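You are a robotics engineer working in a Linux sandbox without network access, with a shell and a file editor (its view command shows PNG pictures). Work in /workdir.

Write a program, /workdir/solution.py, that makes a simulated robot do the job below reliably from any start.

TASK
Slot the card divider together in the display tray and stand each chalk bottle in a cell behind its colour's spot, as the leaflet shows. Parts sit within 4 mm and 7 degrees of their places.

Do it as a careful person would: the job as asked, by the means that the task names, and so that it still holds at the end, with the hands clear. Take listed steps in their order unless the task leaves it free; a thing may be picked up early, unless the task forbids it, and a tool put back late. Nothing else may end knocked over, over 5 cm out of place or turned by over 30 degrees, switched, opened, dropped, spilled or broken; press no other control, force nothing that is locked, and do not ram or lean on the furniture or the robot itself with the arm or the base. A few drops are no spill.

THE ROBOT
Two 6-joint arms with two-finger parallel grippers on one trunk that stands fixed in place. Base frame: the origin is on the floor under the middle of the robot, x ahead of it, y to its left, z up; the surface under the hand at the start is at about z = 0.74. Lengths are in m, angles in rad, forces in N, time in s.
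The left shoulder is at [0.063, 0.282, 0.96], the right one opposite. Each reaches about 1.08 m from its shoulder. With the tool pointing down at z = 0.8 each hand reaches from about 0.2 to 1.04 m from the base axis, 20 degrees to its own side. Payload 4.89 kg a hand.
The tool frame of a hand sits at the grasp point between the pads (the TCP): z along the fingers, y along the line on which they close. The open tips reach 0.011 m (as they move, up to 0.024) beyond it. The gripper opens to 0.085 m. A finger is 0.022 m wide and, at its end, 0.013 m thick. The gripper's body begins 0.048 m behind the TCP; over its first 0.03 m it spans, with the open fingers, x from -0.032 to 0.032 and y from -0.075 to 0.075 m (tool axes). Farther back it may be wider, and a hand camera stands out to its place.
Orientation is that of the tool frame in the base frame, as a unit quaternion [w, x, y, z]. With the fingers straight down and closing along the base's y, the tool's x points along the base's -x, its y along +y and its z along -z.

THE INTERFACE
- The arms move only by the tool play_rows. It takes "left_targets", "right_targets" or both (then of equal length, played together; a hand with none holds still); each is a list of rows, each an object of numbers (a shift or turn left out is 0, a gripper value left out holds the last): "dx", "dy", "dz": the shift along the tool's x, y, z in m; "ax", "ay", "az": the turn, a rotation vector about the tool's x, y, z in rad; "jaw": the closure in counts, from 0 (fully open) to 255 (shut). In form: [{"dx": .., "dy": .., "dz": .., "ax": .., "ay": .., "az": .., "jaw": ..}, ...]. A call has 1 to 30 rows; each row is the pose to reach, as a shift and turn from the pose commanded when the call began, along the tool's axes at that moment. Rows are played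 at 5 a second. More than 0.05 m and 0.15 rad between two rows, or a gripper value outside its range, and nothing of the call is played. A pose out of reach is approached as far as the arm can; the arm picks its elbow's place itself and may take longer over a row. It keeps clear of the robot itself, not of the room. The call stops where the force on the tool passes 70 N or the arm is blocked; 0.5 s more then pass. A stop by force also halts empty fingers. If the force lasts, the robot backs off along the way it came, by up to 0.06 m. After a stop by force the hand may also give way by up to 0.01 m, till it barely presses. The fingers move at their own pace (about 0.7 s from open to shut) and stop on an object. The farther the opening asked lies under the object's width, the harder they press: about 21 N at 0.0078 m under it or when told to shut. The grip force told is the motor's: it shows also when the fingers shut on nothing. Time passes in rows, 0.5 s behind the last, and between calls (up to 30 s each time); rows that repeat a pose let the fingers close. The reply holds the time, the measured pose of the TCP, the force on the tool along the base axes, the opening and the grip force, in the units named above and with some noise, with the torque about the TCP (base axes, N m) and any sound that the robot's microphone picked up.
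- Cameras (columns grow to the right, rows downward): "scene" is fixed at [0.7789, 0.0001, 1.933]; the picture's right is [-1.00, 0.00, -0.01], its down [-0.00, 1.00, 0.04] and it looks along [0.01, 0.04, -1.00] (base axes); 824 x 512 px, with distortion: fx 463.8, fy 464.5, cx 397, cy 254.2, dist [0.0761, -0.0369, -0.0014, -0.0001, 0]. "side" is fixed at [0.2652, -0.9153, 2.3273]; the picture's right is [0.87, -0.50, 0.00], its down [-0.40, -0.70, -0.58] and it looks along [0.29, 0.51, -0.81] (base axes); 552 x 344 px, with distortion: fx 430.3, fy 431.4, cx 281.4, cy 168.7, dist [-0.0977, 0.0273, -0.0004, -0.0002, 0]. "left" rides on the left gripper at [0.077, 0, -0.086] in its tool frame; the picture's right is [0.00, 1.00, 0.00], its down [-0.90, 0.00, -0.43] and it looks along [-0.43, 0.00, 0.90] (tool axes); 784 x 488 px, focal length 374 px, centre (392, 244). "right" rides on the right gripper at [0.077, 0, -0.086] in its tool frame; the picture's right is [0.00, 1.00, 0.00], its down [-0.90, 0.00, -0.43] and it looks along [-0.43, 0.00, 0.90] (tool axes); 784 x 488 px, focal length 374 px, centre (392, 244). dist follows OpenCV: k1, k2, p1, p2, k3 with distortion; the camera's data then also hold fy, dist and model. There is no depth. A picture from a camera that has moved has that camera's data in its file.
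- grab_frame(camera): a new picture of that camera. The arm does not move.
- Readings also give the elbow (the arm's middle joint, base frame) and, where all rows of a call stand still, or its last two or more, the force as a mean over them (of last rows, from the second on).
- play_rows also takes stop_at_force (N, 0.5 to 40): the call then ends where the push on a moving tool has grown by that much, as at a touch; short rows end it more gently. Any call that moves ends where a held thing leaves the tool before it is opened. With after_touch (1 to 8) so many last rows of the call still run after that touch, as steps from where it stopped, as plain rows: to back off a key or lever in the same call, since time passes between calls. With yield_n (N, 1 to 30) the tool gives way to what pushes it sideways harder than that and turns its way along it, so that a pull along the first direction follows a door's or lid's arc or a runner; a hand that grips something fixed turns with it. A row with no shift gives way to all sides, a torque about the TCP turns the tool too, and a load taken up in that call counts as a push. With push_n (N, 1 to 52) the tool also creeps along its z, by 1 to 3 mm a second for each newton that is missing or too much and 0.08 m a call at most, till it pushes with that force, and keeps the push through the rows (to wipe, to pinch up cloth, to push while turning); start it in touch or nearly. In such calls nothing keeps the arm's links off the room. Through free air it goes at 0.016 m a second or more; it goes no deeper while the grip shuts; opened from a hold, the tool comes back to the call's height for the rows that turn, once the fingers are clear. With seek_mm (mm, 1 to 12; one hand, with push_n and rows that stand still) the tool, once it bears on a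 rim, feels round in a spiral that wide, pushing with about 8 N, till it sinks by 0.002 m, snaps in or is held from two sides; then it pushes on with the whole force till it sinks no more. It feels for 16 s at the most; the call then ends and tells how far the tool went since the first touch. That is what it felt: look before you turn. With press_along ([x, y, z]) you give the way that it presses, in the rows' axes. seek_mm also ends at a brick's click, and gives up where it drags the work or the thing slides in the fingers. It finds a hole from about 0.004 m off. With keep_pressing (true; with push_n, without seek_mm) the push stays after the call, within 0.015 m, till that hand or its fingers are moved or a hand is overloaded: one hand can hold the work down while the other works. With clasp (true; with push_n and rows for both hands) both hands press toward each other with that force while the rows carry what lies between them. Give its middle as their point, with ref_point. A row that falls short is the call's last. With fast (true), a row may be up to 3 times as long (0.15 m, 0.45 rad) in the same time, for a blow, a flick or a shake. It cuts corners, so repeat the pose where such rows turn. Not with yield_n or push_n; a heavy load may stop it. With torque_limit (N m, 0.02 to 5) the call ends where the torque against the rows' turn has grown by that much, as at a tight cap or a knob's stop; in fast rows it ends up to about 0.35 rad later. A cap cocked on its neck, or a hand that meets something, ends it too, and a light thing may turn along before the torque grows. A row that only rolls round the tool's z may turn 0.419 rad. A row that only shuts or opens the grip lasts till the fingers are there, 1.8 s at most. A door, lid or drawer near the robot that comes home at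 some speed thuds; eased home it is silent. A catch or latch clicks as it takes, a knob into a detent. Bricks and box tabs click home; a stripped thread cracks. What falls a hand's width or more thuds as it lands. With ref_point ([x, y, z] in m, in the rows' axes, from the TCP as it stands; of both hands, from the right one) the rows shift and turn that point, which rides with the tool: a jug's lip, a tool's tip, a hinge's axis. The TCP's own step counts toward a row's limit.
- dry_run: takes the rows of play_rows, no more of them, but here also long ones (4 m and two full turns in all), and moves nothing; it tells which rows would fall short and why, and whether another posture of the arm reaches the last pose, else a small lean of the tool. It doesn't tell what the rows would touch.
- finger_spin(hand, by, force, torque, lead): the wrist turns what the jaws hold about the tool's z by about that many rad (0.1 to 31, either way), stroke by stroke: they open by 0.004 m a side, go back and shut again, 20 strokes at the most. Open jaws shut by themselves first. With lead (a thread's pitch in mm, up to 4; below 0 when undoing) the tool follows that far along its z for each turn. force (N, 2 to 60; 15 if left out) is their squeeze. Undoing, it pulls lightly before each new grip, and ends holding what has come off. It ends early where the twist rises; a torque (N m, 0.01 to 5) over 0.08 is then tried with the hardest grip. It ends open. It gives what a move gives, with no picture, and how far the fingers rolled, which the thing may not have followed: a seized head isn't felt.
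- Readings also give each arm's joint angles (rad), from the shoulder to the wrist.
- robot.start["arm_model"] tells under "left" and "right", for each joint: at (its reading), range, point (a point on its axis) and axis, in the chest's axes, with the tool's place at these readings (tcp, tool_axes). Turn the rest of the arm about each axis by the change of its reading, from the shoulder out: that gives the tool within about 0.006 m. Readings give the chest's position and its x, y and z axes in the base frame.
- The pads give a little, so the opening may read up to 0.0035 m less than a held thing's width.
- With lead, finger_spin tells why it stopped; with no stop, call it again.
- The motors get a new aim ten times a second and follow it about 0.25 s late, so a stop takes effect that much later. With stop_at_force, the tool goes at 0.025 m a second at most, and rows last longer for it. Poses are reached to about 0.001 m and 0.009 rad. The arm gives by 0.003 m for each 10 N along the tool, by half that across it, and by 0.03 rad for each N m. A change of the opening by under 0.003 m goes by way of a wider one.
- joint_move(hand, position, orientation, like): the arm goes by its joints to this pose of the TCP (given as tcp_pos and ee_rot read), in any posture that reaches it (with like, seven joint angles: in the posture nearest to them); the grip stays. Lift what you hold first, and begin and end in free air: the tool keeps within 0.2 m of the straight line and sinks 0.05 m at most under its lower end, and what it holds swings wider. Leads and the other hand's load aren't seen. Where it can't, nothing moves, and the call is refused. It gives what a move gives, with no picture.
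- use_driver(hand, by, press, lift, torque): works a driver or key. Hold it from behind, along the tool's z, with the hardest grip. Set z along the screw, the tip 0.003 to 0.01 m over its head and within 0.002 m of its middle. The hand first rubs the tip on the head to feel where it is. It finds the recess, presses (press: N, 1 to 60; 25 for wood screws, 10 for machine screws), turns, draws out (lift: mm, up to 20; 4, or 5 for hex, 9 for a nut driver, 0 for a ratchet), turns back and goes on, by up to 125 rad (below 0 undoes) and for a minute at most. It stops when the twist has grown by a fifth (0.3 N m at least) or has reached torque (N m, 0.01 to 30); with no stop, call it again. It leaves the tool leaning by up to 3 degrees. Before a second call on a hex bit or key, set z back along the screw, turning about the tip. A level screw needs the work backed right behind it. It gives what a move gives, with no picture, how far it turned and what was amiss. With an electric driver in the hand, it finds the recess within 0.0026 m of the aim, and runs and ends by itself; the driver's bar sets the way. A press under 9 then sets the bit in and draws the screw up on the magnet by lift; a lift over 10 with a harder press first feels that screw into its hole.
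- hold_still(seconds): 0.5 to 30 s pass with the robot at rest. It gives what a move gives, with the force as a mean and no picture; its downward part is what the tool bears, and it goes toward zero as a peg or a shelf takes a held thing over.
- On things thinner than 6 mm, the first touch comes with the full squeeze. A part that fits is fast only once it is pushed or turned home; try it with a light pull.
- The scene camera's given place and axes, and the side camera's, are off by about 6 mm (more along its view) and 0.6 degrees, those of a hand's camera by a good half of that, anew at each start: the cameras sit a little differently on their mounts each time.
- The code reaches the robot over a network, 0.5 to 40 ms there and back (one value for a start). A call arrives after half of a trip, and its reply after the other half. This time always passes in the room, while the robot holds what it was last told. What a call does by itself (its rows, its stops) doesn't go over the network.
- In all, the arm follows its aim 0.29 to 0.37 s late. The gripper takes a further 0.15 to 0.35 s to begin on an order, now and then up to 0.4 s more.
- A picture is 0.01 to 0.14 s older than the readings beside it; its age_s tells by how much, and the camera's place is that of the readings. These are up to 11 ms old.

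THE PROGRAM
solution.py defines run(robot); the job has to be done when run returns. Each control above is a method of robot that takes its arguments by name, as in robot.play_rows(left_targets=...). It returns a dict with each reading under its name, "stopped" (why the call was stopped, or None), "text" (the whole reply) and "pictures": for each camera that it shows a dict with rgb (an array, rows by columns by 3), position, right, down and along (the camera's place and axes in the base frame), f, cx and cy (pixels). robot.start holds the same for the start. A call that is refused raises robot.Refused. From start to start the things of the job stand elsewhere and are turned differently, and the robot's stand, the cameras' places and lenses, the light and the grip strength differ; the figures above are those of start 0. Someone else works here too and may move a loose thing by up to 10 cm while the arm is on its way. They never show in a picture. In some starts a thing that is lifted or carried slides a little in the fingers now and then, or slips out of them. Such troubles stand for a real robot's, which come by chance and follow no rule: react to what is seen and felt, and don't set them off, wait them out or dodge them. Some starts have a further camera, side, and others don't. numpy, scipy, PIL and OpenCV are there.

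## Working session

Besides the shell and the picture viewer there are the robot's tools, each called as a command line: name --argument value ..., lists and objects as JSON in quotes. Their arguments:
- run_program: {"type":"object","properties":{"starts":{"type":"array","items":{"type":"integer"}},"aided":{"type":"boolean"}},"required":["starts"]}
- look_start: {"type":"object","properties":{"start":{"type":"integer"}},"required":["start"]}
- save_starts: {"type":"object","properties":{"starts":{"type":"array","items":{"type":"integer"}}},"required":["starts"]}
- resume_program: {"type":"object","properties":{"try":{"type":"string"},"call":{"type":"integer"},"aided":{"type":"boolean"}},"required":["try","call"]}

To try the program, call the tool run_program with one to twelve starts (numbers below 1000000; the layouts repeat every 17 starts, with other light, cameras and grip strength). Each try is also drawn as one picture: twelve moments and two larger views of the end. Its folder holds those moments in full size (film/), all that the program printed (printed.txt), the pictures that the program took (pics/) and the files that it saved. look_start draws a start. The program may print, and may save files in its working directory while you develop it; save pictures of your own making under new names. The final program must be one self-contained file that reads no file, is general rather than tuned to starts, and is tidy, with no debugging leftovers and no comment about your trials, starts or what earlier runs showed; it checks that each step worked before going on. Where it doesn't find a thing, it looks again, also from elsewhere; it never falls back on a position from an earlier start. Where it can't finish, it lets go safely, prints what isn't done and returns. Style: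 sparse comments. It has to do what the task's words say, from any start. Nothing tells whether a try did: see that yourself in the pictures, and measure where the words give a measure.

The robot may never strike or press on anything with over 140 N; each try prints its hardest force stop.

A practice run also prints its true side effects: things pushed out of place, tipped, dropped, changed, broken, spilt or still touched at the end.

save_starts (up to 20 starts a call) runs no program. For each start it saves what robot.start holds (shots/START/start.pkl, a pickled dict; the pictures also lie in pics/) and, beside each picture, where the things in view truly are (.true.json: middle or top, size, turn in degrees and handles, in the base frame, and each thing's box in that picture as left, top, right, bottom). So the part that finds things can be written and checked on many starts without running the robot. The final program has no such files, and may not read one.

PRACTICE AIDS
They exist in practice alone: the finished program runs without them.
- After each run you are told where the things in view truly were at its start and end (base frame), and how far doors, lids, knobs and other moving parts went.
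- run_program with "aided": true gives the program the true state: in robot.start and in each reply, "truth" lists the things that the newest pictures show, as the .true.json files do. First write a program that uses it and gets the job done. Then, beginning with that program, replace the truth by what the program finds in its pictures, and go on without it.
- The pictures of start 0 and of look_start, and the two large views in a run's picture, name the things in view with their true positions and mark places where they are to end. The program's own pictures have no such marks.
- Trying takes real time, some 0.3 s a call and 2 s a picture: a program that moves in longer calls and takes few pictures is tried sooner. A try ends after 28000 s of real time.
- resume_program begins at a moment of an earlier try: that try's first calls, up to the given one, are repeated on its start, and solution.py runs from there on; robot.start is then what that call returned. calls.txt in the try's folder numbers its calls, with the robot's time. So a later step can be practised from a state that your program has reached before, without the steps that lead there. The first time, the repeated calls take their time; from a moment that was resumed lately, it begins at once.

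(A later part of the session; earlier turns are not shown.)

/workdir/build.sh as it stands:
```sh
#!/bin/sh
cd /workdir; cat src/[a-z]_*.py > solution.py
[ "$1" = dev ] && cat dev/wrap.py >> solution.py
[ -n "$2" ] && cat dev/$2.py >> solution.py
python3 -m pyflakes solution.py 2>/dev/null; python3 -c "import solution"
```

run_program --starts '[2,4,5,1]' --aided true

```text
start 2: the program ran to its end; ended at 994 s after 402 calls; force stops 0; side effects: dt yellow1 on the floor; dt blue0 on the floor; picture: runs/031_start2/film.png
truly, at the start (base frame, m): long divider strip middle [0.942, 0.278, 0.783], turned -107.0 degrees; short divider strip middle [0.784, 0.326, 0.783], turned -107.0 degrees; short divider strip middle [0.837, 0.31, 0.783], turned -107.0 degrees; short divider strip middle [0.889, 0.294, 0.783], turned -107.0 degrees; red chalk bottle middle [0.794, -0.386, 0.795], turned 148.0 degrees; red chalk bottle middle [0.678, -0.389, 0.795], turned -8.0 degrees; yellow chalk bottle middle [0.71, -0.222, 0.795], turned -87.0 degrees; yellow chalk bottle middle [0.883, -0.358, 0.795], turned -95.0 degrees; blue chalk bottle middle [0.79, -0.229, 0.795], turned 46.0 degrees; blue chalk bottle middle [0.777, -0.309, 0.795], turned 93.0 degrees; green chalk bottle middle [0.922, -0.219, 0.795], turned -149.0 degrees; green chalk bottle middle [0.673, -0.304, 0.795], turned -15.0 degrees; display tray middle [0.79, 0.0, 0.775], turned -90.0 degrees; grooved block middle [0.863, 0.302, 0.752], turned -107.0 degrees
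truly, at the end (base frame, m): long divider strip middle [0.791, 0.0, 0.785], turned 90.0 degrees; short divider strip middle [0.791, 0.054, 0.785], turned -1.0 degrees; short divider strip middle [0.791, 0.0, 0.785], turned -10.0 degrees; short divider strip middle [0.791, -0.054, 0.785], turned 4.0 degrees; red chalk bottle middle [0.764, 0.081, 0.805], turned -178.0 degrees; red chalk bottle middle [0.817, 0.079, 0.805], turned 27.0 degrees; yellow chalk bottle middle [0.818, 0.025, 0.805], turned -41.0 degrees; yellow chalk bottle middle [0.179, -0.624, 0.022], turned -82.0 degrees; blue chalk bottle middle [0.335, 0.078, 0.022], turned -54.0 degrees; blue chalk bottle middle [0.817, -0.028, 0.805], turned 140.0 degrees; green chalk bottle middle [0.764, -0.08, 0.805], turned -137.0 degrees; green chalk bottle middle [0.817, -0.078, 0.805], turned 1.0 degrees; grooved block middle [0.862, 0.302, 0.752], turned -107.0 degrees
OFFCELL (0, 0) [ 0.  -3.5]
pic 48 cell (1, 2) ok False: [('blu', [-343.0, -64.0, -782.0], 90)]
pic 71 cell (1, 1) ok False: [('yel', [-610.0, -624.0, -782.0], 90), ('blu', [-455.0, 78.0, -782.0], 90)]
wide wide wide wide
Not finished: no yellow bottle was found. Still to place: 2 of the 8 bottles.

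start 4: the program ran to its end; ended at 2314 s after 1041 calls; force stops 0; side effects: none; picture: runs/031_start4/film.png
truly, at the start (base frame, m): long divider strip middle [0.869, 0.178, 0.783], turned -104.0 degrees; short divider strip middle [0.709, 0.219, 0.783], turned -104.0 degrees; short divider strip middle [0.762, 0.205, 0.783], turned -104.0 degrees; short divider strip middle [0.816, 0.192, 0.783], turned -104.0 degrees; red chalk bottle middle [0.827, -0.587, 0.795], turned 133.0 degrees; red chalk bottle middle [0.719, -0.582, 0.795], turned 10.0 degrees; yellow chalk bottle middle [0.658, -0.359, 0.795], turned -52.0 degrees; yellow chalk bottle middle [0.868, -0.497, 0.795], turned -105.0 degrees; blue chalk bottle middle [0.735, -0.385, 0.795], turned 75.0 degrees; blue chalk bottle middle [0.777, -0.475, 0.795], turned 90.0 degrees; green chalk bottle middle [0.923, -0.314, 0.795], turned 93.0 degrees; green chalk bottle middle [0.638, -0.446, 0.795], turned -147.0 degrees; grooved block middle [0.789, 0.198, 0.752], turned -104.0 degrees; display tray middle [0.74, -0.15, 0.775], turned -90.0 degrees
truly, at the end (base frame, m): long divider strip middle [0.739, -0.151, 0.785], turned -90.0 degrees; short divider strip middle [0.739, -0.097, 0.785], turned 4.0 degrees; short divider strip middle [0.739, -0.15, 0.785], turned -4.0 degrees; short divider strip middle [0.739, -0.203, 0.785], turned 6.0 degrees; red chalk bottle middle [0.781, -0.124, 0.829], turned -118.0 degrees; red chalk bottle middle [0.768, -0.068, 0.805], turned 53.0 degrees; yellow chalk bottle middle [0.832, -0.341, 0.762], turned 113.0 degrees; yellow chalk bottle middle [0.713, -0.123, 0.805], turned 28.0 degrees; blue chalk bottle middle [0.764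, -0.177, 0.805], turned 86.0 degrees; blue chalk bottle middle [0.713, -0.178, 0.805], turned 115.0 degrees; green chalk bottle middle [0.713, -0.23, 0.805], turned 54.0 degrees; green chalk bottle middle [0.768, -0.225, 0.805], turned -126.0 degrees; grooved block middle [0.789, 0.198, 0.752], turned -104.0 degrees; display tray middle [0.74, -0.15, 0.775], turned -90.0 degrees
pic 35 cell (0, 1) ok False: [('yel', [181.0, 4.0, -42.0], 90)]
NUDGED fill_cells/stand_in_cell 7 True
pic 47 cell (0, 2) ok False: [('yel', [181.0, 4.0, -42.0], 90), ('blu', [8.0, -131.0, -3.0], 0)]
OFFCELL (0, 2) [-2.5 -3.3]
pic 60 cell (0, 1) ok False: [('yel', [200.0, 10.0, -42.0], 90), ('yel', [155.0, -33.0, -42.0], 90)]
pic 72 cell (1, 0) ok False: [('red', [-3.0, -203.0, -42.0], 90), ('yel', [200.0, 10.0, -42.0], 90), ('yel', [155.0, -33.0, -42.0], 90)]
pic 96 cell (1, 0) ok False: [('red', [58.0, 14.0, 22.0], 88), ('yel', [199.0, 10.0, -42.0], 90), ('yel', [155.0, -33.0, -42.0], 90)]
NUDGED fill_cells/stand_in_cell 17 False
NUDGED fill_cells/stand_in_cell 17 False
NUDGED fill_cells/stand_in_cell 17 False
right:yL right:rL wide right:yL wide right:yL wide right:yL wide wide wide wide right:rF wide right:rF right:rL wide right:rF wide right:yL wide right:yL
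Not finished: a bottle could not be brought to its cell. Still to place: 2 of the 8 bottles.

start 5: the program ran to its end; ended at 1277 s after 534 calls; force stops 0; side effects: dt red0 on the floor; dt green0 on the floor; picture: runs/031_start5/film.png
truly, at the start (base frame, m): long divider strip middle [0.937, 0.11, 0.783], turned -97.0 degrees; short divider strip middle [0.774, 0.131, 0.783], turned -97.0 degrees; short divider strip middle [0.828, 0.124, 0.783], turned -97.0 degrees; short divider strip middle [0.883, 0.117, 0.783], turned -97.0 degrees; red chalk bottle middle [0.801, -0.5, 0.795], turned 147.0 degrees; red chalk bottle middle [0.634, -0.527, 0.795], turned 25.0 degrees; yellow chalk bottle middle [0.621, -0.295, 0.795], turned -64.0 degrees; yellow chalk bottle middle [0.908, -0.302, 0.795], turned -72.0 degrees; blue chalk bottle middle [0.718, -0.301, 0.795], turned 44.0 degrees; blue chalk bottle middle [0.805, -0.402, 0.795], turned 77.0 degrees; green chalk bottle middle [0.821, -0.299, 0.795], turned -143.0 degrees; green chalk bottle middle [0.666, -0.387, 0.795], turned -29.0 degrees; display tray middle [0.74, -0.1, 0.775], turned -90.0 degrees; grooved block middle [0.856, 0.12, 0.752], turned -97.0 degrees
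truly, at the end (base frame, m): long divider strip middle [0.74, -0.1, 0.785], turned -89.0 degrees; short divider strip middle [0.739, -0.047, 0.785], turned 6.0 degrees; short divider strip middle [0.74, -0.099, 0.785], turned 5.0 degrees; short divider strip middle [0.741, -0.153, 0.785], turned 6.0 degrees; red chalk bottle middle [0.389, -0.338, 0.022], turned -55.0 degrees; red chalk bottle middle [0.766, -0.02, 0.805], turned 82.0 degrees; yellow chalk bottle middle [0.767, -0.068, 0.805], turned -45.0 degrees; yellow chalk bottle middle [0.714, -0.074, 0.805], turned -19.0 degrees; blue chalk bottle middle [0.767, -0.127, 0.805], turned 88.0 degrees; blue chalk bottle middle [0.713, -0.126, 0.805], turned 100.0 degrees; green chalk bottle middle [0.685, -0.336, 0.022], turned 61.0 degrees; green chalk bottle middle [0.768, -0.175, 0.805], turned -11.0 degrees
pic 41 cell (1, 0) ok False: [('red', [-351.0, -238.0, -782.0], 90)]
NUDGED fill_cells/stand_in_cell 17 False
NUDGED fill_cells/stand_in_cell 17 True
OFFCELL (1, 2) [-0.9 -5.6]
pic 82 cell (1, 3) ok False: [('red', [-351.0, -238.0, -782.0], 90), ('gre', [18.0, -205.0, -42.0], 90)]
pic 122 cell (1, 3) ok False: [('red', [-351.0, -238.0, -782.0], 90), ('gre', [-55.0, -236.0, -782.0], 90)]
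wide wide wide right:gL wide wide wide
Not finished: no red bottle was found. Still to place: 2 of the 8 bottles.

start 1: the program ran to its end; ended at 1113 s after 451 calls; force stops 0; side effects: dt red0 on the floor; dt yellow1 on the floor; picture: runs/031_start1/film.png
truly, at the start (base frame, m): long divider strip middle [0.804, 0.282, 0.783], turned -70.0 degrees; short divider strip middle [0.649, 0.226, 0.783], turned -70.0 degrees; short divider strip middle [0.701, 0.245, 0.783], turned -70.0 degrees; short divider strip middle [0.753, 0.264, 0.783], turned -70.0 degrees; red chalk bottle middle [0.805, -0.486, 0.795], turned 174.0 degrees; red chalk bottle middle [0.64, -0.518, 0.795], turned -18.0 degrees; yellow chalk bottle middle [0.638, -0.305, 0.795], turned -62.0 degrees; yellow chalk bottle middle [0.948, -0.377, 0.795], turned -119.0 degrees; blue chalk bottle middle [0.719, -0.317, 0.795], turned 34.0 degrees; blue chalk bottle middle [0.858, -0.416, 0.795], turned 78.0 degrees; green chalk bottle middle [0.901, -0.252, 0.795], turned 160.0 degrees; green chalk bottle middle [0.737, -0.398, 0.795], turned -14.0 degrees; grooved block middle [0.727, 0.254, 0.752], turned -70.0 degrees; display tray middle [0.74, -0.1, 0.775], turned -90.0 degrees
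truly, at the end (base frame, m): long divider strip middle [0.742, -0.1, 0.785], turned -89.0 degrees; short divider strip middle [0.741, -0.046, 0.785], turned -15.0 degrees; short divider strip middle [0.741, -0.1, 0.785], turned -4.0 degrees; short divider strip middle [0.742, -0.153, 0.785], turned 0.0 degrees; red chalk bottle middle [0.653, -0.044, 0.022], turned -65.0 degrees; red chalk bottle middle [0.765, -0.02, 0.805], turned 54.0 degrees; yellow chalk bottle middle [0.766, -0.078, 0.805], turned -43.0 degrees; yellow chalk bottle middle [0.567, 0.176, 0.022], turned -65.0 degrees; blue chalk bottle middle [0.766, -0.127, 0.805], turned 34.0 degrees; blue chalk bottle middle [0.713, -0.127, 0.805], turned 100.0 degrees; green chalk bottle middle [0.767, -0.182, 0.805], turned -164.0 degrees; green chalk bottle middle [0.713, -0.18, 0.805], turned 154.0 degrees; grooved block middle [0.725, 0.253, 0.752], turned -70.0 degrees
pic 39 cell (0, 3) ok False: [('gre', [-1.0, -232.0, -42.0], 90)]
pic 51 cell (1, 0) ok False: [('red', [-157.0, 90.0, -42.0], 90), ('gre', [-1.0, -232.0, -42.0], 90)]
pic 74 cell (1, 1) ok False: [('red', [-87.0, 56.0, -782.0], 90), ('yel', [-173.0, 276.0, -782.0], 90), ('gre', [-1.0, -232.0, -42.0], 90)]
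wide wide right:gL wide wide wide
Not finished: no red bottle was found. Still to place: 2 of the 8 bottles.
```

```bash
cd /workdir; F='^(DROP|RIGHT|==|NUDGED|MOVED|SLID|call.*grip|STOP.*right_bottle)'; grep -E "$F" runs/031_start4/log.txt | sed -n '/RIGHTING/,$p' | grep -v "take_bottle grip True" | sed 's/fill_cells\///; s/stopped in row//; s/(right hand): the force on the.*\] R//' | cut -c1-170 | head -75
```

```text
RIGHTING call 330 yellow [ 0.8944 -0.1816  0.7625] 86 tilt 90
== plan_regrip (0.058, 50, R[ 79. -39. -13.])
== plan_setdown ([ 0.8514 -0.4133  0.8057], R[21. 50. -0.])
STOP 737.7 right_bottle  13  [0.8942, -0.1706, 0.7976]
MOVED 738.5 right_bottle yellow chalk bottle [0.944, -0.14, 0.762] [0.939, -0.14, 0.762] -176.0 0.0 90 R [0.8942, -0.1706, 0.7984] L [0.6149, 0.4488, 1.0387]
RIGHTED [([0.939, -0.14, 0.762], 90), ([0.895, -0.183, 0.762], 90)]
RIGHTING call 354 red [ 0.7379 -0.3538  0.7625] -92 tilt 90
== plan_regrip (0.058, 35, R[-92. -55.  -0.])
== plan_setdown ([ 0.7732 -0.4088  0.8078], R[-10.  35.   0.])
call 366 right_bottle grip True 0.0446
STOP 804.8 right_bottle  12  [0.7739, -0.4089, 0.8097]
RIGHTED [([0.781, -0.41, 0.796], 1), ([0.766, -0.069, 0.806], 0)]
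DROP 11 20 [ 0.7309 -0.1585  1.    ]
SLID 843.4 after 6.4 s dz 0.145 red chalk bottle [  81.  -40. -114.] [0.798, -0.136, 0.826] -110.0 88 [0.794, 0.858] 0.0447
RIGHTING call 430 yellow [ 0.8949 -0.1806  0.7625] 86 tilt 90
== plan_regrip (0.058, -40, R[-115.   46.   29.])
== plan_setdown ([ 0.7859 -0.415   0.8072], R[-40. -40.   0.])
STOP 962.4 right_bottle  3  [0.8933, -0.1705, 0.8451]
RIGHTED [([0.939, -0.14, 0.762], 90), ([0.895, -0.183, 0.762], 90)]
RIGHTING call 477 yellow [ 0.8945 -0.1814  0.7625] 86 tilt 90
== plan_regrip (0.025, 90, R[87. -0.  0.])
== plan_setdown ([ 0.78   -0.41    0.7745], R[80. -0.  0.])
call 489 right_bottle grip True 0.0442
STOP 1079.7 right_bottle  13  [0.7804, -0.4101, 0.7751]
RIGHTED [([0.939, -0.14, 0.762], 90), ([0.786, -0.381, 0.762], 90)]
RIGHTING call 526 yellow [ 0.785  -0.3792  0.7625] 80 tilt 90
== plan_regrip (0.025, 50, R[ 80. -40.   0.])
== plan_setdown ([ 0.7709 -0.4084  0.7727], R[-10.  50.   0.])
call 539 right_bottle grip True 0.0444
STOP 1199.9 right_bottle  12  [0.7705, -0.4095, 0.7732]
RIGHTED [([0.939, -0.14, 0.762], 90), ([0.78, -0.411, 0.796], 0)]
NUDGED stand_in_cell 17 False
NUDGED stand_in_cell 17 False
NUDGED stand_in_cell 17 False
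RIGHTING call 783 red [ 0.7954 -0.1339  0.829 ] -18 tilt 85
== plan_regrip (0.058, 50, R[ -2. -29.  23.])
== plan_setdown ([ 0.7709 -0.4084  0.8057], R[-10.  50.   0.])
STOP 1734.9 right_bottle  15  [0.8059, -0.1399, 0.8548]
RIGHTED [([0.798, -0.136, 0.826], 88), ([0.766, -0.069, 0.806], 0)]
RIGHTING call 826 red [ 0.7961 -0.1333  0.8298] -17 tilt 83
== plan_regrip (0.058, 70, R[-20. -11. -10.])
== plan_setdown ([ 0.7807 -0.406   0.7738], R[ 80. -20.  -0.])
STOP 1835.9 right_bottle  19  [0.8033, -0.1334, 0.841]
call 837 right_bottle grip True 0.0442
STOP 1852.3 right_bottle  12  [0.782, -0.4065, 0.7771]
RIGHTED [([0.781, -0.415, 0.763], 89), ([0.766, -0.069, 0.806], 0)]
RIGHTING call 852 red [ 0.7826 -0.4146  0.7625] 80 tilt 90
== plan_regrip (0.058, 50, R[ 81. -40.   0.])
== plan_setdown ([ 0.7709 -0.4084  0.8057], R[-10.  50.   0.])
call 865 right_bottle grip True 0.044
STOP 1921.2 right_bottle  12  [0.7711, -0.4078, 0.8072]
RIGHTED [([0.78, -0.41, 0.796], 0), ([0.766, -0.069, 0.806], 0)]
DROP 11 20 [ 0.7315 -0.1576  1.    ]
SLID 1959.7 after 6.3 s dz 0.143 red chalk bottle [  63.4  -28.9 -110.4] [0.781, -0.124, 0.829] -118.0 107 [0.788, 0.871] 0.0447
RIGHTING call 929 red [ 0.7817 -0.1223  0.8284] 28 tilt 109
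== plan_regrip (0.058, 105, R[25. -5.  9.])
== plan_setdown ([ 0.7795 -0.4131  0.7741], R[80. 15.  0.])
STOP 2085.4 right_bottle  12  [0.7859, -0.1235, 0.8699]
RIGHTED [([0.781, -0.124, 0.829], 107), ([0.766, -0.069, 0.806], 0)]
RIGHTING call 972 yellow [ 0.9387 -0.1381  0.7625] 92 tilt 90
== plan_regrip (0.058, 90, R[ 92.  -0. -10.])
== plan_setdown ([ 0.78   -0.41    0.7745], R[80. -0.  0.])
STOP 2179.2 right_bottle  18  [0.9373, -0.1364, 0.7811]
MOVED 2179.2 right_bottle leaflet [1.057, -0.048, 0.873] [1.062, -0.047, 0.873] -88.0 -87.0 0 R [0.9373, -0.1364, 0.7811] L [0.6151, 0.4487, 1.0386]
call 985 right_bottle grip True 0.0443
STOP 2194.3 right_bottle  13  [0.7812, -0.4095, 0.783]
RIGHTED [([0.781, -0.414, 0.762], 90), ([0.713, -0.124, 0.805], 0)]
RIGHTING call 1022 yellow [ 0.7818 -0.4128  0.7625] 80 tilt 90
== plan_regrip (0.058, 50, R[ 80. -40.   0.])
== plan_setdown ([ 0.7709 -0.4084  0.8057], R[-10.  50.   0.])
MOVED 2297.6 right_bottle yellow chalk bottle [0.781, -0.414, 0.762] [0.836, -0.342, 0.762] 177.0 132.0 90 R [0.7841, -0.4032, 0.7713] L [0.6149, 0.4487, 1.0387]
call 1035 right_bottle grip False 0.0
RIGHTED [([0.836, -0.342, 0.762], 90), ([0.713, -0.124, 0.805], 0)]
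```

```bash
cd /workdir; ./build.sh; awk 'length>120{print FILENAME":"FNR": "$0}' src/*.py; python3 - <<'EOF'
import ast,re,collections
s=open('/workdir/solution.py').read(); t=ast.parse(s)
names=[n.name for n in ast.walk(t) if isinstance(n,(ast.FunctionDef,ast.ClassDef))]+[x.id for n in t.body if isinstance(n,ast.Assign) for tg in n.targets for x in ast.walk(tg) if isinstance(x,ast.Name)]
names+=re.findall(r'self\.(\w+)',s)
for n in sorted(set(names)):
    if len(re.findall(r'\b'+n+r'\b',s))<2 and n not in('run','__init__'): print('unused',n)
for f in ast.walk(t):
    if isinstance(f,ast.FunctionDef):
        st=collections.Counter(x.id for x in ast.walk(f) if isinstance(x,ast.Name) and isinstance(x.ctx,ast.Store)); ld={x.id for x in ast.walk(f) if isinstance(x,ast.Name) and isinstance(x.ctx,ast.Load)}
        u=[k for k in list(st)+[a.arg for a in f.args.args] if k not in ld and k not in('_','self')]
        if u: print(f.name,u)
EOF
sed -n '/# The bottles/,$p' src/h_job.py
```

```text
src/a_base.py:144:     gaps = [np.maximum(part.min(axis=0) - local, local - part.max(axis=0)).max(axis=1).min(initial=0.02) for part in parts]
src/c_tray.py:48:                       Edge(view, rim, tangents, outer[i], channel, self.within(view, rim, self.floor, 0.003) | (not rough))]
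src/e_bottles.py:72:     free = (1, 1, 0, 0, 0, 0) if bottle.standing else (1, 1, 0, 0, 0, 2000) if bottle.lying else (1, 1, 1, 2000, 2000, 2000)
src/g_hand.py:71:         return min(((0.1 * abs(swing) + self.strain(point, axes, width, things, lift), axes) for swing, axes in options),
src/h_job.py:147:                 if hand_room(tcp_for(self.block.strip(groove).point(0, 0, -bite), axes), axes, (0.032, CARD), points) > 0.001]
src/h_job.py:297:             views = [hand.look_at(middle, 0.22, yaw + 10 * attempt, lean) for yaw, lean in ((0, 5), (-60, -5), (-130, 5))]
src/h_job.py:341:         for target in (place, (block + tray) / 2, block + 0.1 * flat(self.block.yaw), block - 0.1 * flat(self.block.yaw), tray):
src/h_job.py:431:         pictures = [Lines(right.look_at(self.meeting(), 0.27, yaw, lean)) for yaw, lean in ((30, 30), (70, 45), (105, 25))]
src/h_job.py:475:         """Ways to shove the strip by an edge towards the open table, as that edge's middle and the shift; best first."""
src/h_job.py:479:         for edge, way in itertools.product(edges + [stray.top, stray.point(0, 0, -STRIP_HEIGHT)], (0.05, 0.08, 0.12, 0.17)):
src/h_job.py:482:             if min(gaps) > min(0.005, gaps[0] - 0.002) and np.all(np.abs((body + shift)[:, :2] - (0.81, 0.2)) < (0.24, 0.42)):
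src/h_job.py:495:                 tcp = at_height(start, TABLE + level + 0.003 + 0.013 * np.sin(np.radians(lean))) - tip_reach(0) * axes[:, 2]
src/h_job.py:498:                         and all(hand.reaches(p, axes, 0.004) and hand_room(p, axes, (0.0,), things) > 0.002 for p in path)):
src/h_job.py:512:             targets += [(0.9, 0.0), (0.82, 0.17), (0.65, 0.15), (0.62, -0.08), (0.6, -0.35), (0.75, -0.68), (1.02, -0.35)]
src/h_job.py:513:         views = [self.right.look_at(np.array([x, y, TABLE + 0.07]), 0.38, 0, 30 * max(0.0, x - 0.72)) for x, y in targets]
src/h_job.py:624:             return tries[cell] // 3, not self.tray.covers(bottle.point(0.055)), not bottle.standing, cell[0], bottle.foot[0]
src/h_job.py:651:         """The tool's pose that stands a bottle so gripped on a free place, or else lays it there with its cap nearer."""
response ['along']
    # The bottles

    def survey_bottles(self, wide):
        """Finds the bottles that stand or lie on the table; if wide, also farther off, in the tray or against it."""
        targets = [(0.72, -0.22), (0.72, -0.48), (0.93, -0.48), (0.93, -0.22)]
        if wide:
            targets += [(0.9, 0.0), (0.82, 0.17), (0.65, 0.15), (0.62, -0.08), (0.6, -0.35), (0.75, -0.68), (1.02, -0.35)]
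        views = [self.right.look_at(np.array([x, y, TABLE + 0.07]), 0.38, 0, 30 * max(0.0, x - 0.72)) for x, y in targets]
        placed = list(self.cells.values())
        self.bottles = find_bottles(views, placed, functools.partial(bottle_on_table, self.tray))
        if wide:
            self.bottles += find_bottles(views, placed + self.bottles, bottle_anywhere)

    def cap_grasp(self, bottle, foot):
        """The tool's axes for taking the bottle by its cap and for standing it on foot."""
        things = self.things(bottle)
        plans = [(lean, self.right.best_turn(bottle.point(CAP_BITE), lean, 0.048, things, 0.14),
                  self.right.best_turn(foot + CAP_BITE * UP, lean, 0.038, things, 0.12))
                 for lean in (0, 10, 15, 20, 25, 30, 35, 40)]
        _, taking, setting = min(plans, key=lambda plan: plan[0] + plan[1][0] + plan[2][0])
        return taking[1], setting[1]

    def take_bottle(self, bottle, foot):
        """Grips the bottle if it is still about there; gives the tool's pose that would stand it on foot."""
        hand = self.right
        for _ in range(3):
            axes, later = self.cap_grasp(bottle, foot)
            hand.travel(hand.drawn_in(tcp_for(bottle.point(CAP_BITE), axes) + 0.06 * UP, axes), axes, 0.085, 0.93)
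            if self.tray.covers(bottle.foot):
                break
            view = hand.look()
            seen = refit_bottle(bottle, [view])
            if min(seen.shares([view]), default=0) < 0.85:
                return None
            moved, bottle.foot = np.linalg.norm(seen.foot - bottle.foot), seen.foot
            if moved < 0.01:
                break
        tcp = tcp_for(bottle.point(CAP_BITE), axes)
        hand.go(tcp + 0.045 * UP, jaw=0.04 if self.tray.covers(bottle.foot) else 0.048)
        if hand.go(tcp, step=0.006, touch=4):
            offset = (bottle.foot - hand.tcp) @ hand.axes * [1, 0, 1]
            if hand.grip(0.022, 0.031):
                return foot - later @ offset, later
        hand.set_jaw(0.044)
        return None

    def cell_floor(self, row, column):
        """The middle of a cell between the walls and the strips as they stand."""
        middle = self.tray.cell(row, column)
        for slot in (None, 2 - column, 1 - column):
            if slot in self.divider:
                strip, seat = self.divider[slot], self.seat(slot)
                along, across = (middle - seat.top) @ seat.axes[:, 0], seat.axes[:, 1]
                middle = middle + 0.4 * ((strip.point(along) - seat.point(along)) @ across) * across
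        return middle

    def inspect_cell(self, cell, view):
        """Notes the bottle that stands in the cell; tells whether there is one."""
        middle = self.tray.cell(*cell)
        self.cells.pop(cell, None)
        bottle = bottle_in_cell(Bottle(self.spots[cell[1]], middle), [view])
        if bottle and np.linalg.norm(bottle.foot - middle) < 0.012:
            self.cells[cell] = bottle
        return cell in self.cells

    def filled(self, cell):
        return cell in self.cells and np.linalg.norm(self.cells[cell].foot - self.tray.cell(*cell)) < 0.0028

    def stand_in_cell(self, bottle, cell):
        """One try at it, from the table or from elsewhere in the cell."""
        hand, foot = self.right, self.cell_floor(*cell)
        try:
            pose = self.take_bottle(bottle, foot)
            if pose:
                tcp, axes = pose
                if bottle in self.bottles:
                    self.bottles.remove(bottle)
                    hand.rise(CARRY - hand.aim[2], 0.025)
                    hand.go(hand.drawn_in(at_height(tcp, CARRY), axes), axes)
                    hand.go(tcp + 0.1 * UP)
                else:
                    hand.go(tcp + 0.005 * UP, axes, step=0.002)
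                nudges = [(0, 0)] + [r * flat(yaw)[:2] for r in (2.5, 5) for yaw in (0, 180, 90, 270)]
                if self.feel_down(hand, tcp - 0.005 * UP, 0.035, nudges, 4):
                    hand.release()
                    hand.rise(0.04)
                    hand.go(hand.drawn_in(tcp + 0.075 * UP, axes), jaw=0.06)
                    if self.inspect_cell(cell, hand.look()):
                        return
                else:
                    hand.put_back()
        except Lost:
            pass
        self.bottles = []
        self.inspect_cell(cell, hand.look_at(foot + 0.1 * UP, 0.18))

    def fill_cells(self):
        """Works on the cells till each is filled or has had its share of tries."""
        tries = dict.fromkeys(CELLS, 0)
        while todo := [cell for cell in CELLS if not self.filled(cell) and tries[cell] < 8]:
            cell, bottle = self.next_bottle(todo, tries)
            tries[cell] += 1
            if bottle.standing:
                self.stand_in_cell(bottle, cell)
            else:
                self.right_bottle(bottle)
        if not all(map(self.filled, CELLS)):
            raise Trouble("a bottle could not be brought to its cell")

    def next_bottle(self, todo, tries):
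        """The cell to work on and the bottle for it; looks about while not all bottles are accounted for."""
        def options():
            pairs = [(cell, self.cells[cell]) for cell in todo if cell in self.cells]
            return pairs or [(cell, b) for cell in todo for b in self.bottles if b.paint == self.spots[cell[1]]]

        # What blocks the tray goes first; a fallen bottle waits till there is more room around it.
        def rank(option):
            cell, bottle = option
            return tries[cell] // 3, not self.tray.covers(bottle.point(0.055)), not bottle.standing, cell[0], bottle.foot[0]

        if not options():
            self.survey_bottles(wide=False)
            if len(self.bottles) + len(self.cells) < len(CELLS):
                self.survey_bottles(wide=True)
        if not options():
            self.survey_bottles(wide=True)
        if not options():
            raise Trouble(f"no {self.spots[todo[0][1]]} bottle was found")
        return min(options(), key=rank)

    def plan_regrip(self, bottle, things):
        """At what height and lean against its axis to grip a fallen bottle, and the tool's axes; or None."""
        hand, plans = self.right, []
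        heights = (BODY_BITE, CAP_BITE) if bottle.axis[2] > 0.5 else (BODY_BITE, 0.025)
        for height, lean, side, spin in itertools.product(heights, (0, 20, 35, 40, 45, 50, 70, 90, 105, 120, 135, 145),
                                                          (1, -1), range(0, 360, 10)):
            point, axes = bottle.point(height), bottle.axes @ tool(spin, side * lean)
            if axes[2, 2] < -0.5 and abs(axes[2, 1]) < 0.55 and (height == CAP_BITE or lean >= 35):
                cost = hand.strain(point, axes, opening_for(height), things, 0.1) + 25 * abs(axes[2, 1]) + lean / 3
                cost += 25 * (lean > 50) + 15 * (height < BODY_BITE) + 40 * hand.has_missed(tcp_for(point, axes), axes)
                plans.append((cost, height, side * lean, axes))
        cost, *plan = min(plans, key=first)
        return plan if cost < 110 else None

    def plan_setdown(self, height, lean, things):
        """The tool's pose that stands a bottle so gripped on a free place, or else lays it there with its cap nearer."""
        if abs(lean) <= 50:
            level, room, swings = height, 0.09, range(-150, 151, 15)
        else:
            level, room, swings = BODY, 0.13, (90, 135, -135, -90) if lean > 0 else (90, 45, -45, -90)
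            lean -= 90 * np.sign(lean)
        options, footprint = [], cKDTree(things[:, :2])
        for place in itertools.product((0.7, 0.78, 0.86), np.arange(-0.55, -0.15, 0.07)):
            goal = at_height(place, TABLE + level)
            strain, axes = self.right.best_turn(goal, lean, opening_for(height), things, 0.1, swings)
            crowding = max(0.0, room - footprint.query(place)[0])
            options.append((strain + 1500 * crowding + 200 * np.hypot(goal[0] - 0.78, goal[1] + 0.36), goal, axes))
        _, goal, axes = min(options, key=first)
        return tcp_for(goal, axes), axes

    def right_bottle(self, bottle):
        """Stands a fallen bottle up on a free place, or first lays it there so that the arm can."""
        hand = self.right
        self.bottles.remove(bottle)
        things, self.bottles = self.things(), []
        swings = (0, -30) if bottle.lying else (0, -70, 70)
        views = [hand.look_at(bottle.point(0.055), 0.24, hand.bearing(bottle.foot) + swing) for swing in swings]
        bottle = refit_bottle(bottle, views)
        plan = bottle.shows(views) and self.plan_regrip(bottle, things)
        if not plan:
            return
        height, lean, axes = plan
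        goal, later = self.plan_setdown(height, lean, things)
        tcp, opening = tcp_for(bottle.point(height), axes), opening_for(height)
        hand.travel(hand.drawn_in(tcp + 0.08 * UP, axes), axes, opening, 0.97)
        try:
            if not hand.go(tcp, step=0.005, touch=4):
                hand.rise(0.001)
            if hand.aim[2] < tcp[2] + 0.012 and hand.grip(opening - 0.026, opening - 0.014):
                goal = goal + later @ axes.T @ (hand.aim - tcp)
                hand.travel(goal + 0.03 * UP, later, level=0.895 + max(height, CAP[1][0] - height))
                hand.go(goal - 0.012 * UP, step=0.003, touch=3)
            else:
                hand.misses.append((tcp, axes))
            hand.set_jaw(opening + 0.002)
            hand.go(hand.aim - 0.05 * hand.aim_axes[:, 2] + 0.02 * UP, step=0.015, rest=0)
        except Lost:
            pass

    def check_cells(self):
        for column in range(4):
            target = (self.tray.cell(0, column) + self.tray.cell(1, column)) / 2 + 0.1 * UP
            view = self.right.look_at(target, 0.17, 0, -10)
            for row in (0, 1):
                self.inspect_cell((row, column), view)
        return all(map(self.filled, CELLS))


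def run(robot):
    job = Job(robot)
    try:
        job.do()
        print("The divider is built and all bottles stand in their cells.")
    except (Trouble, Lost, robot.Refused) as trouble:
        print(f"Not finished: {trouble}. Still to place: {' and '.join(job.undone()) or 'nothing'}.")
    job.clear_hands()
```

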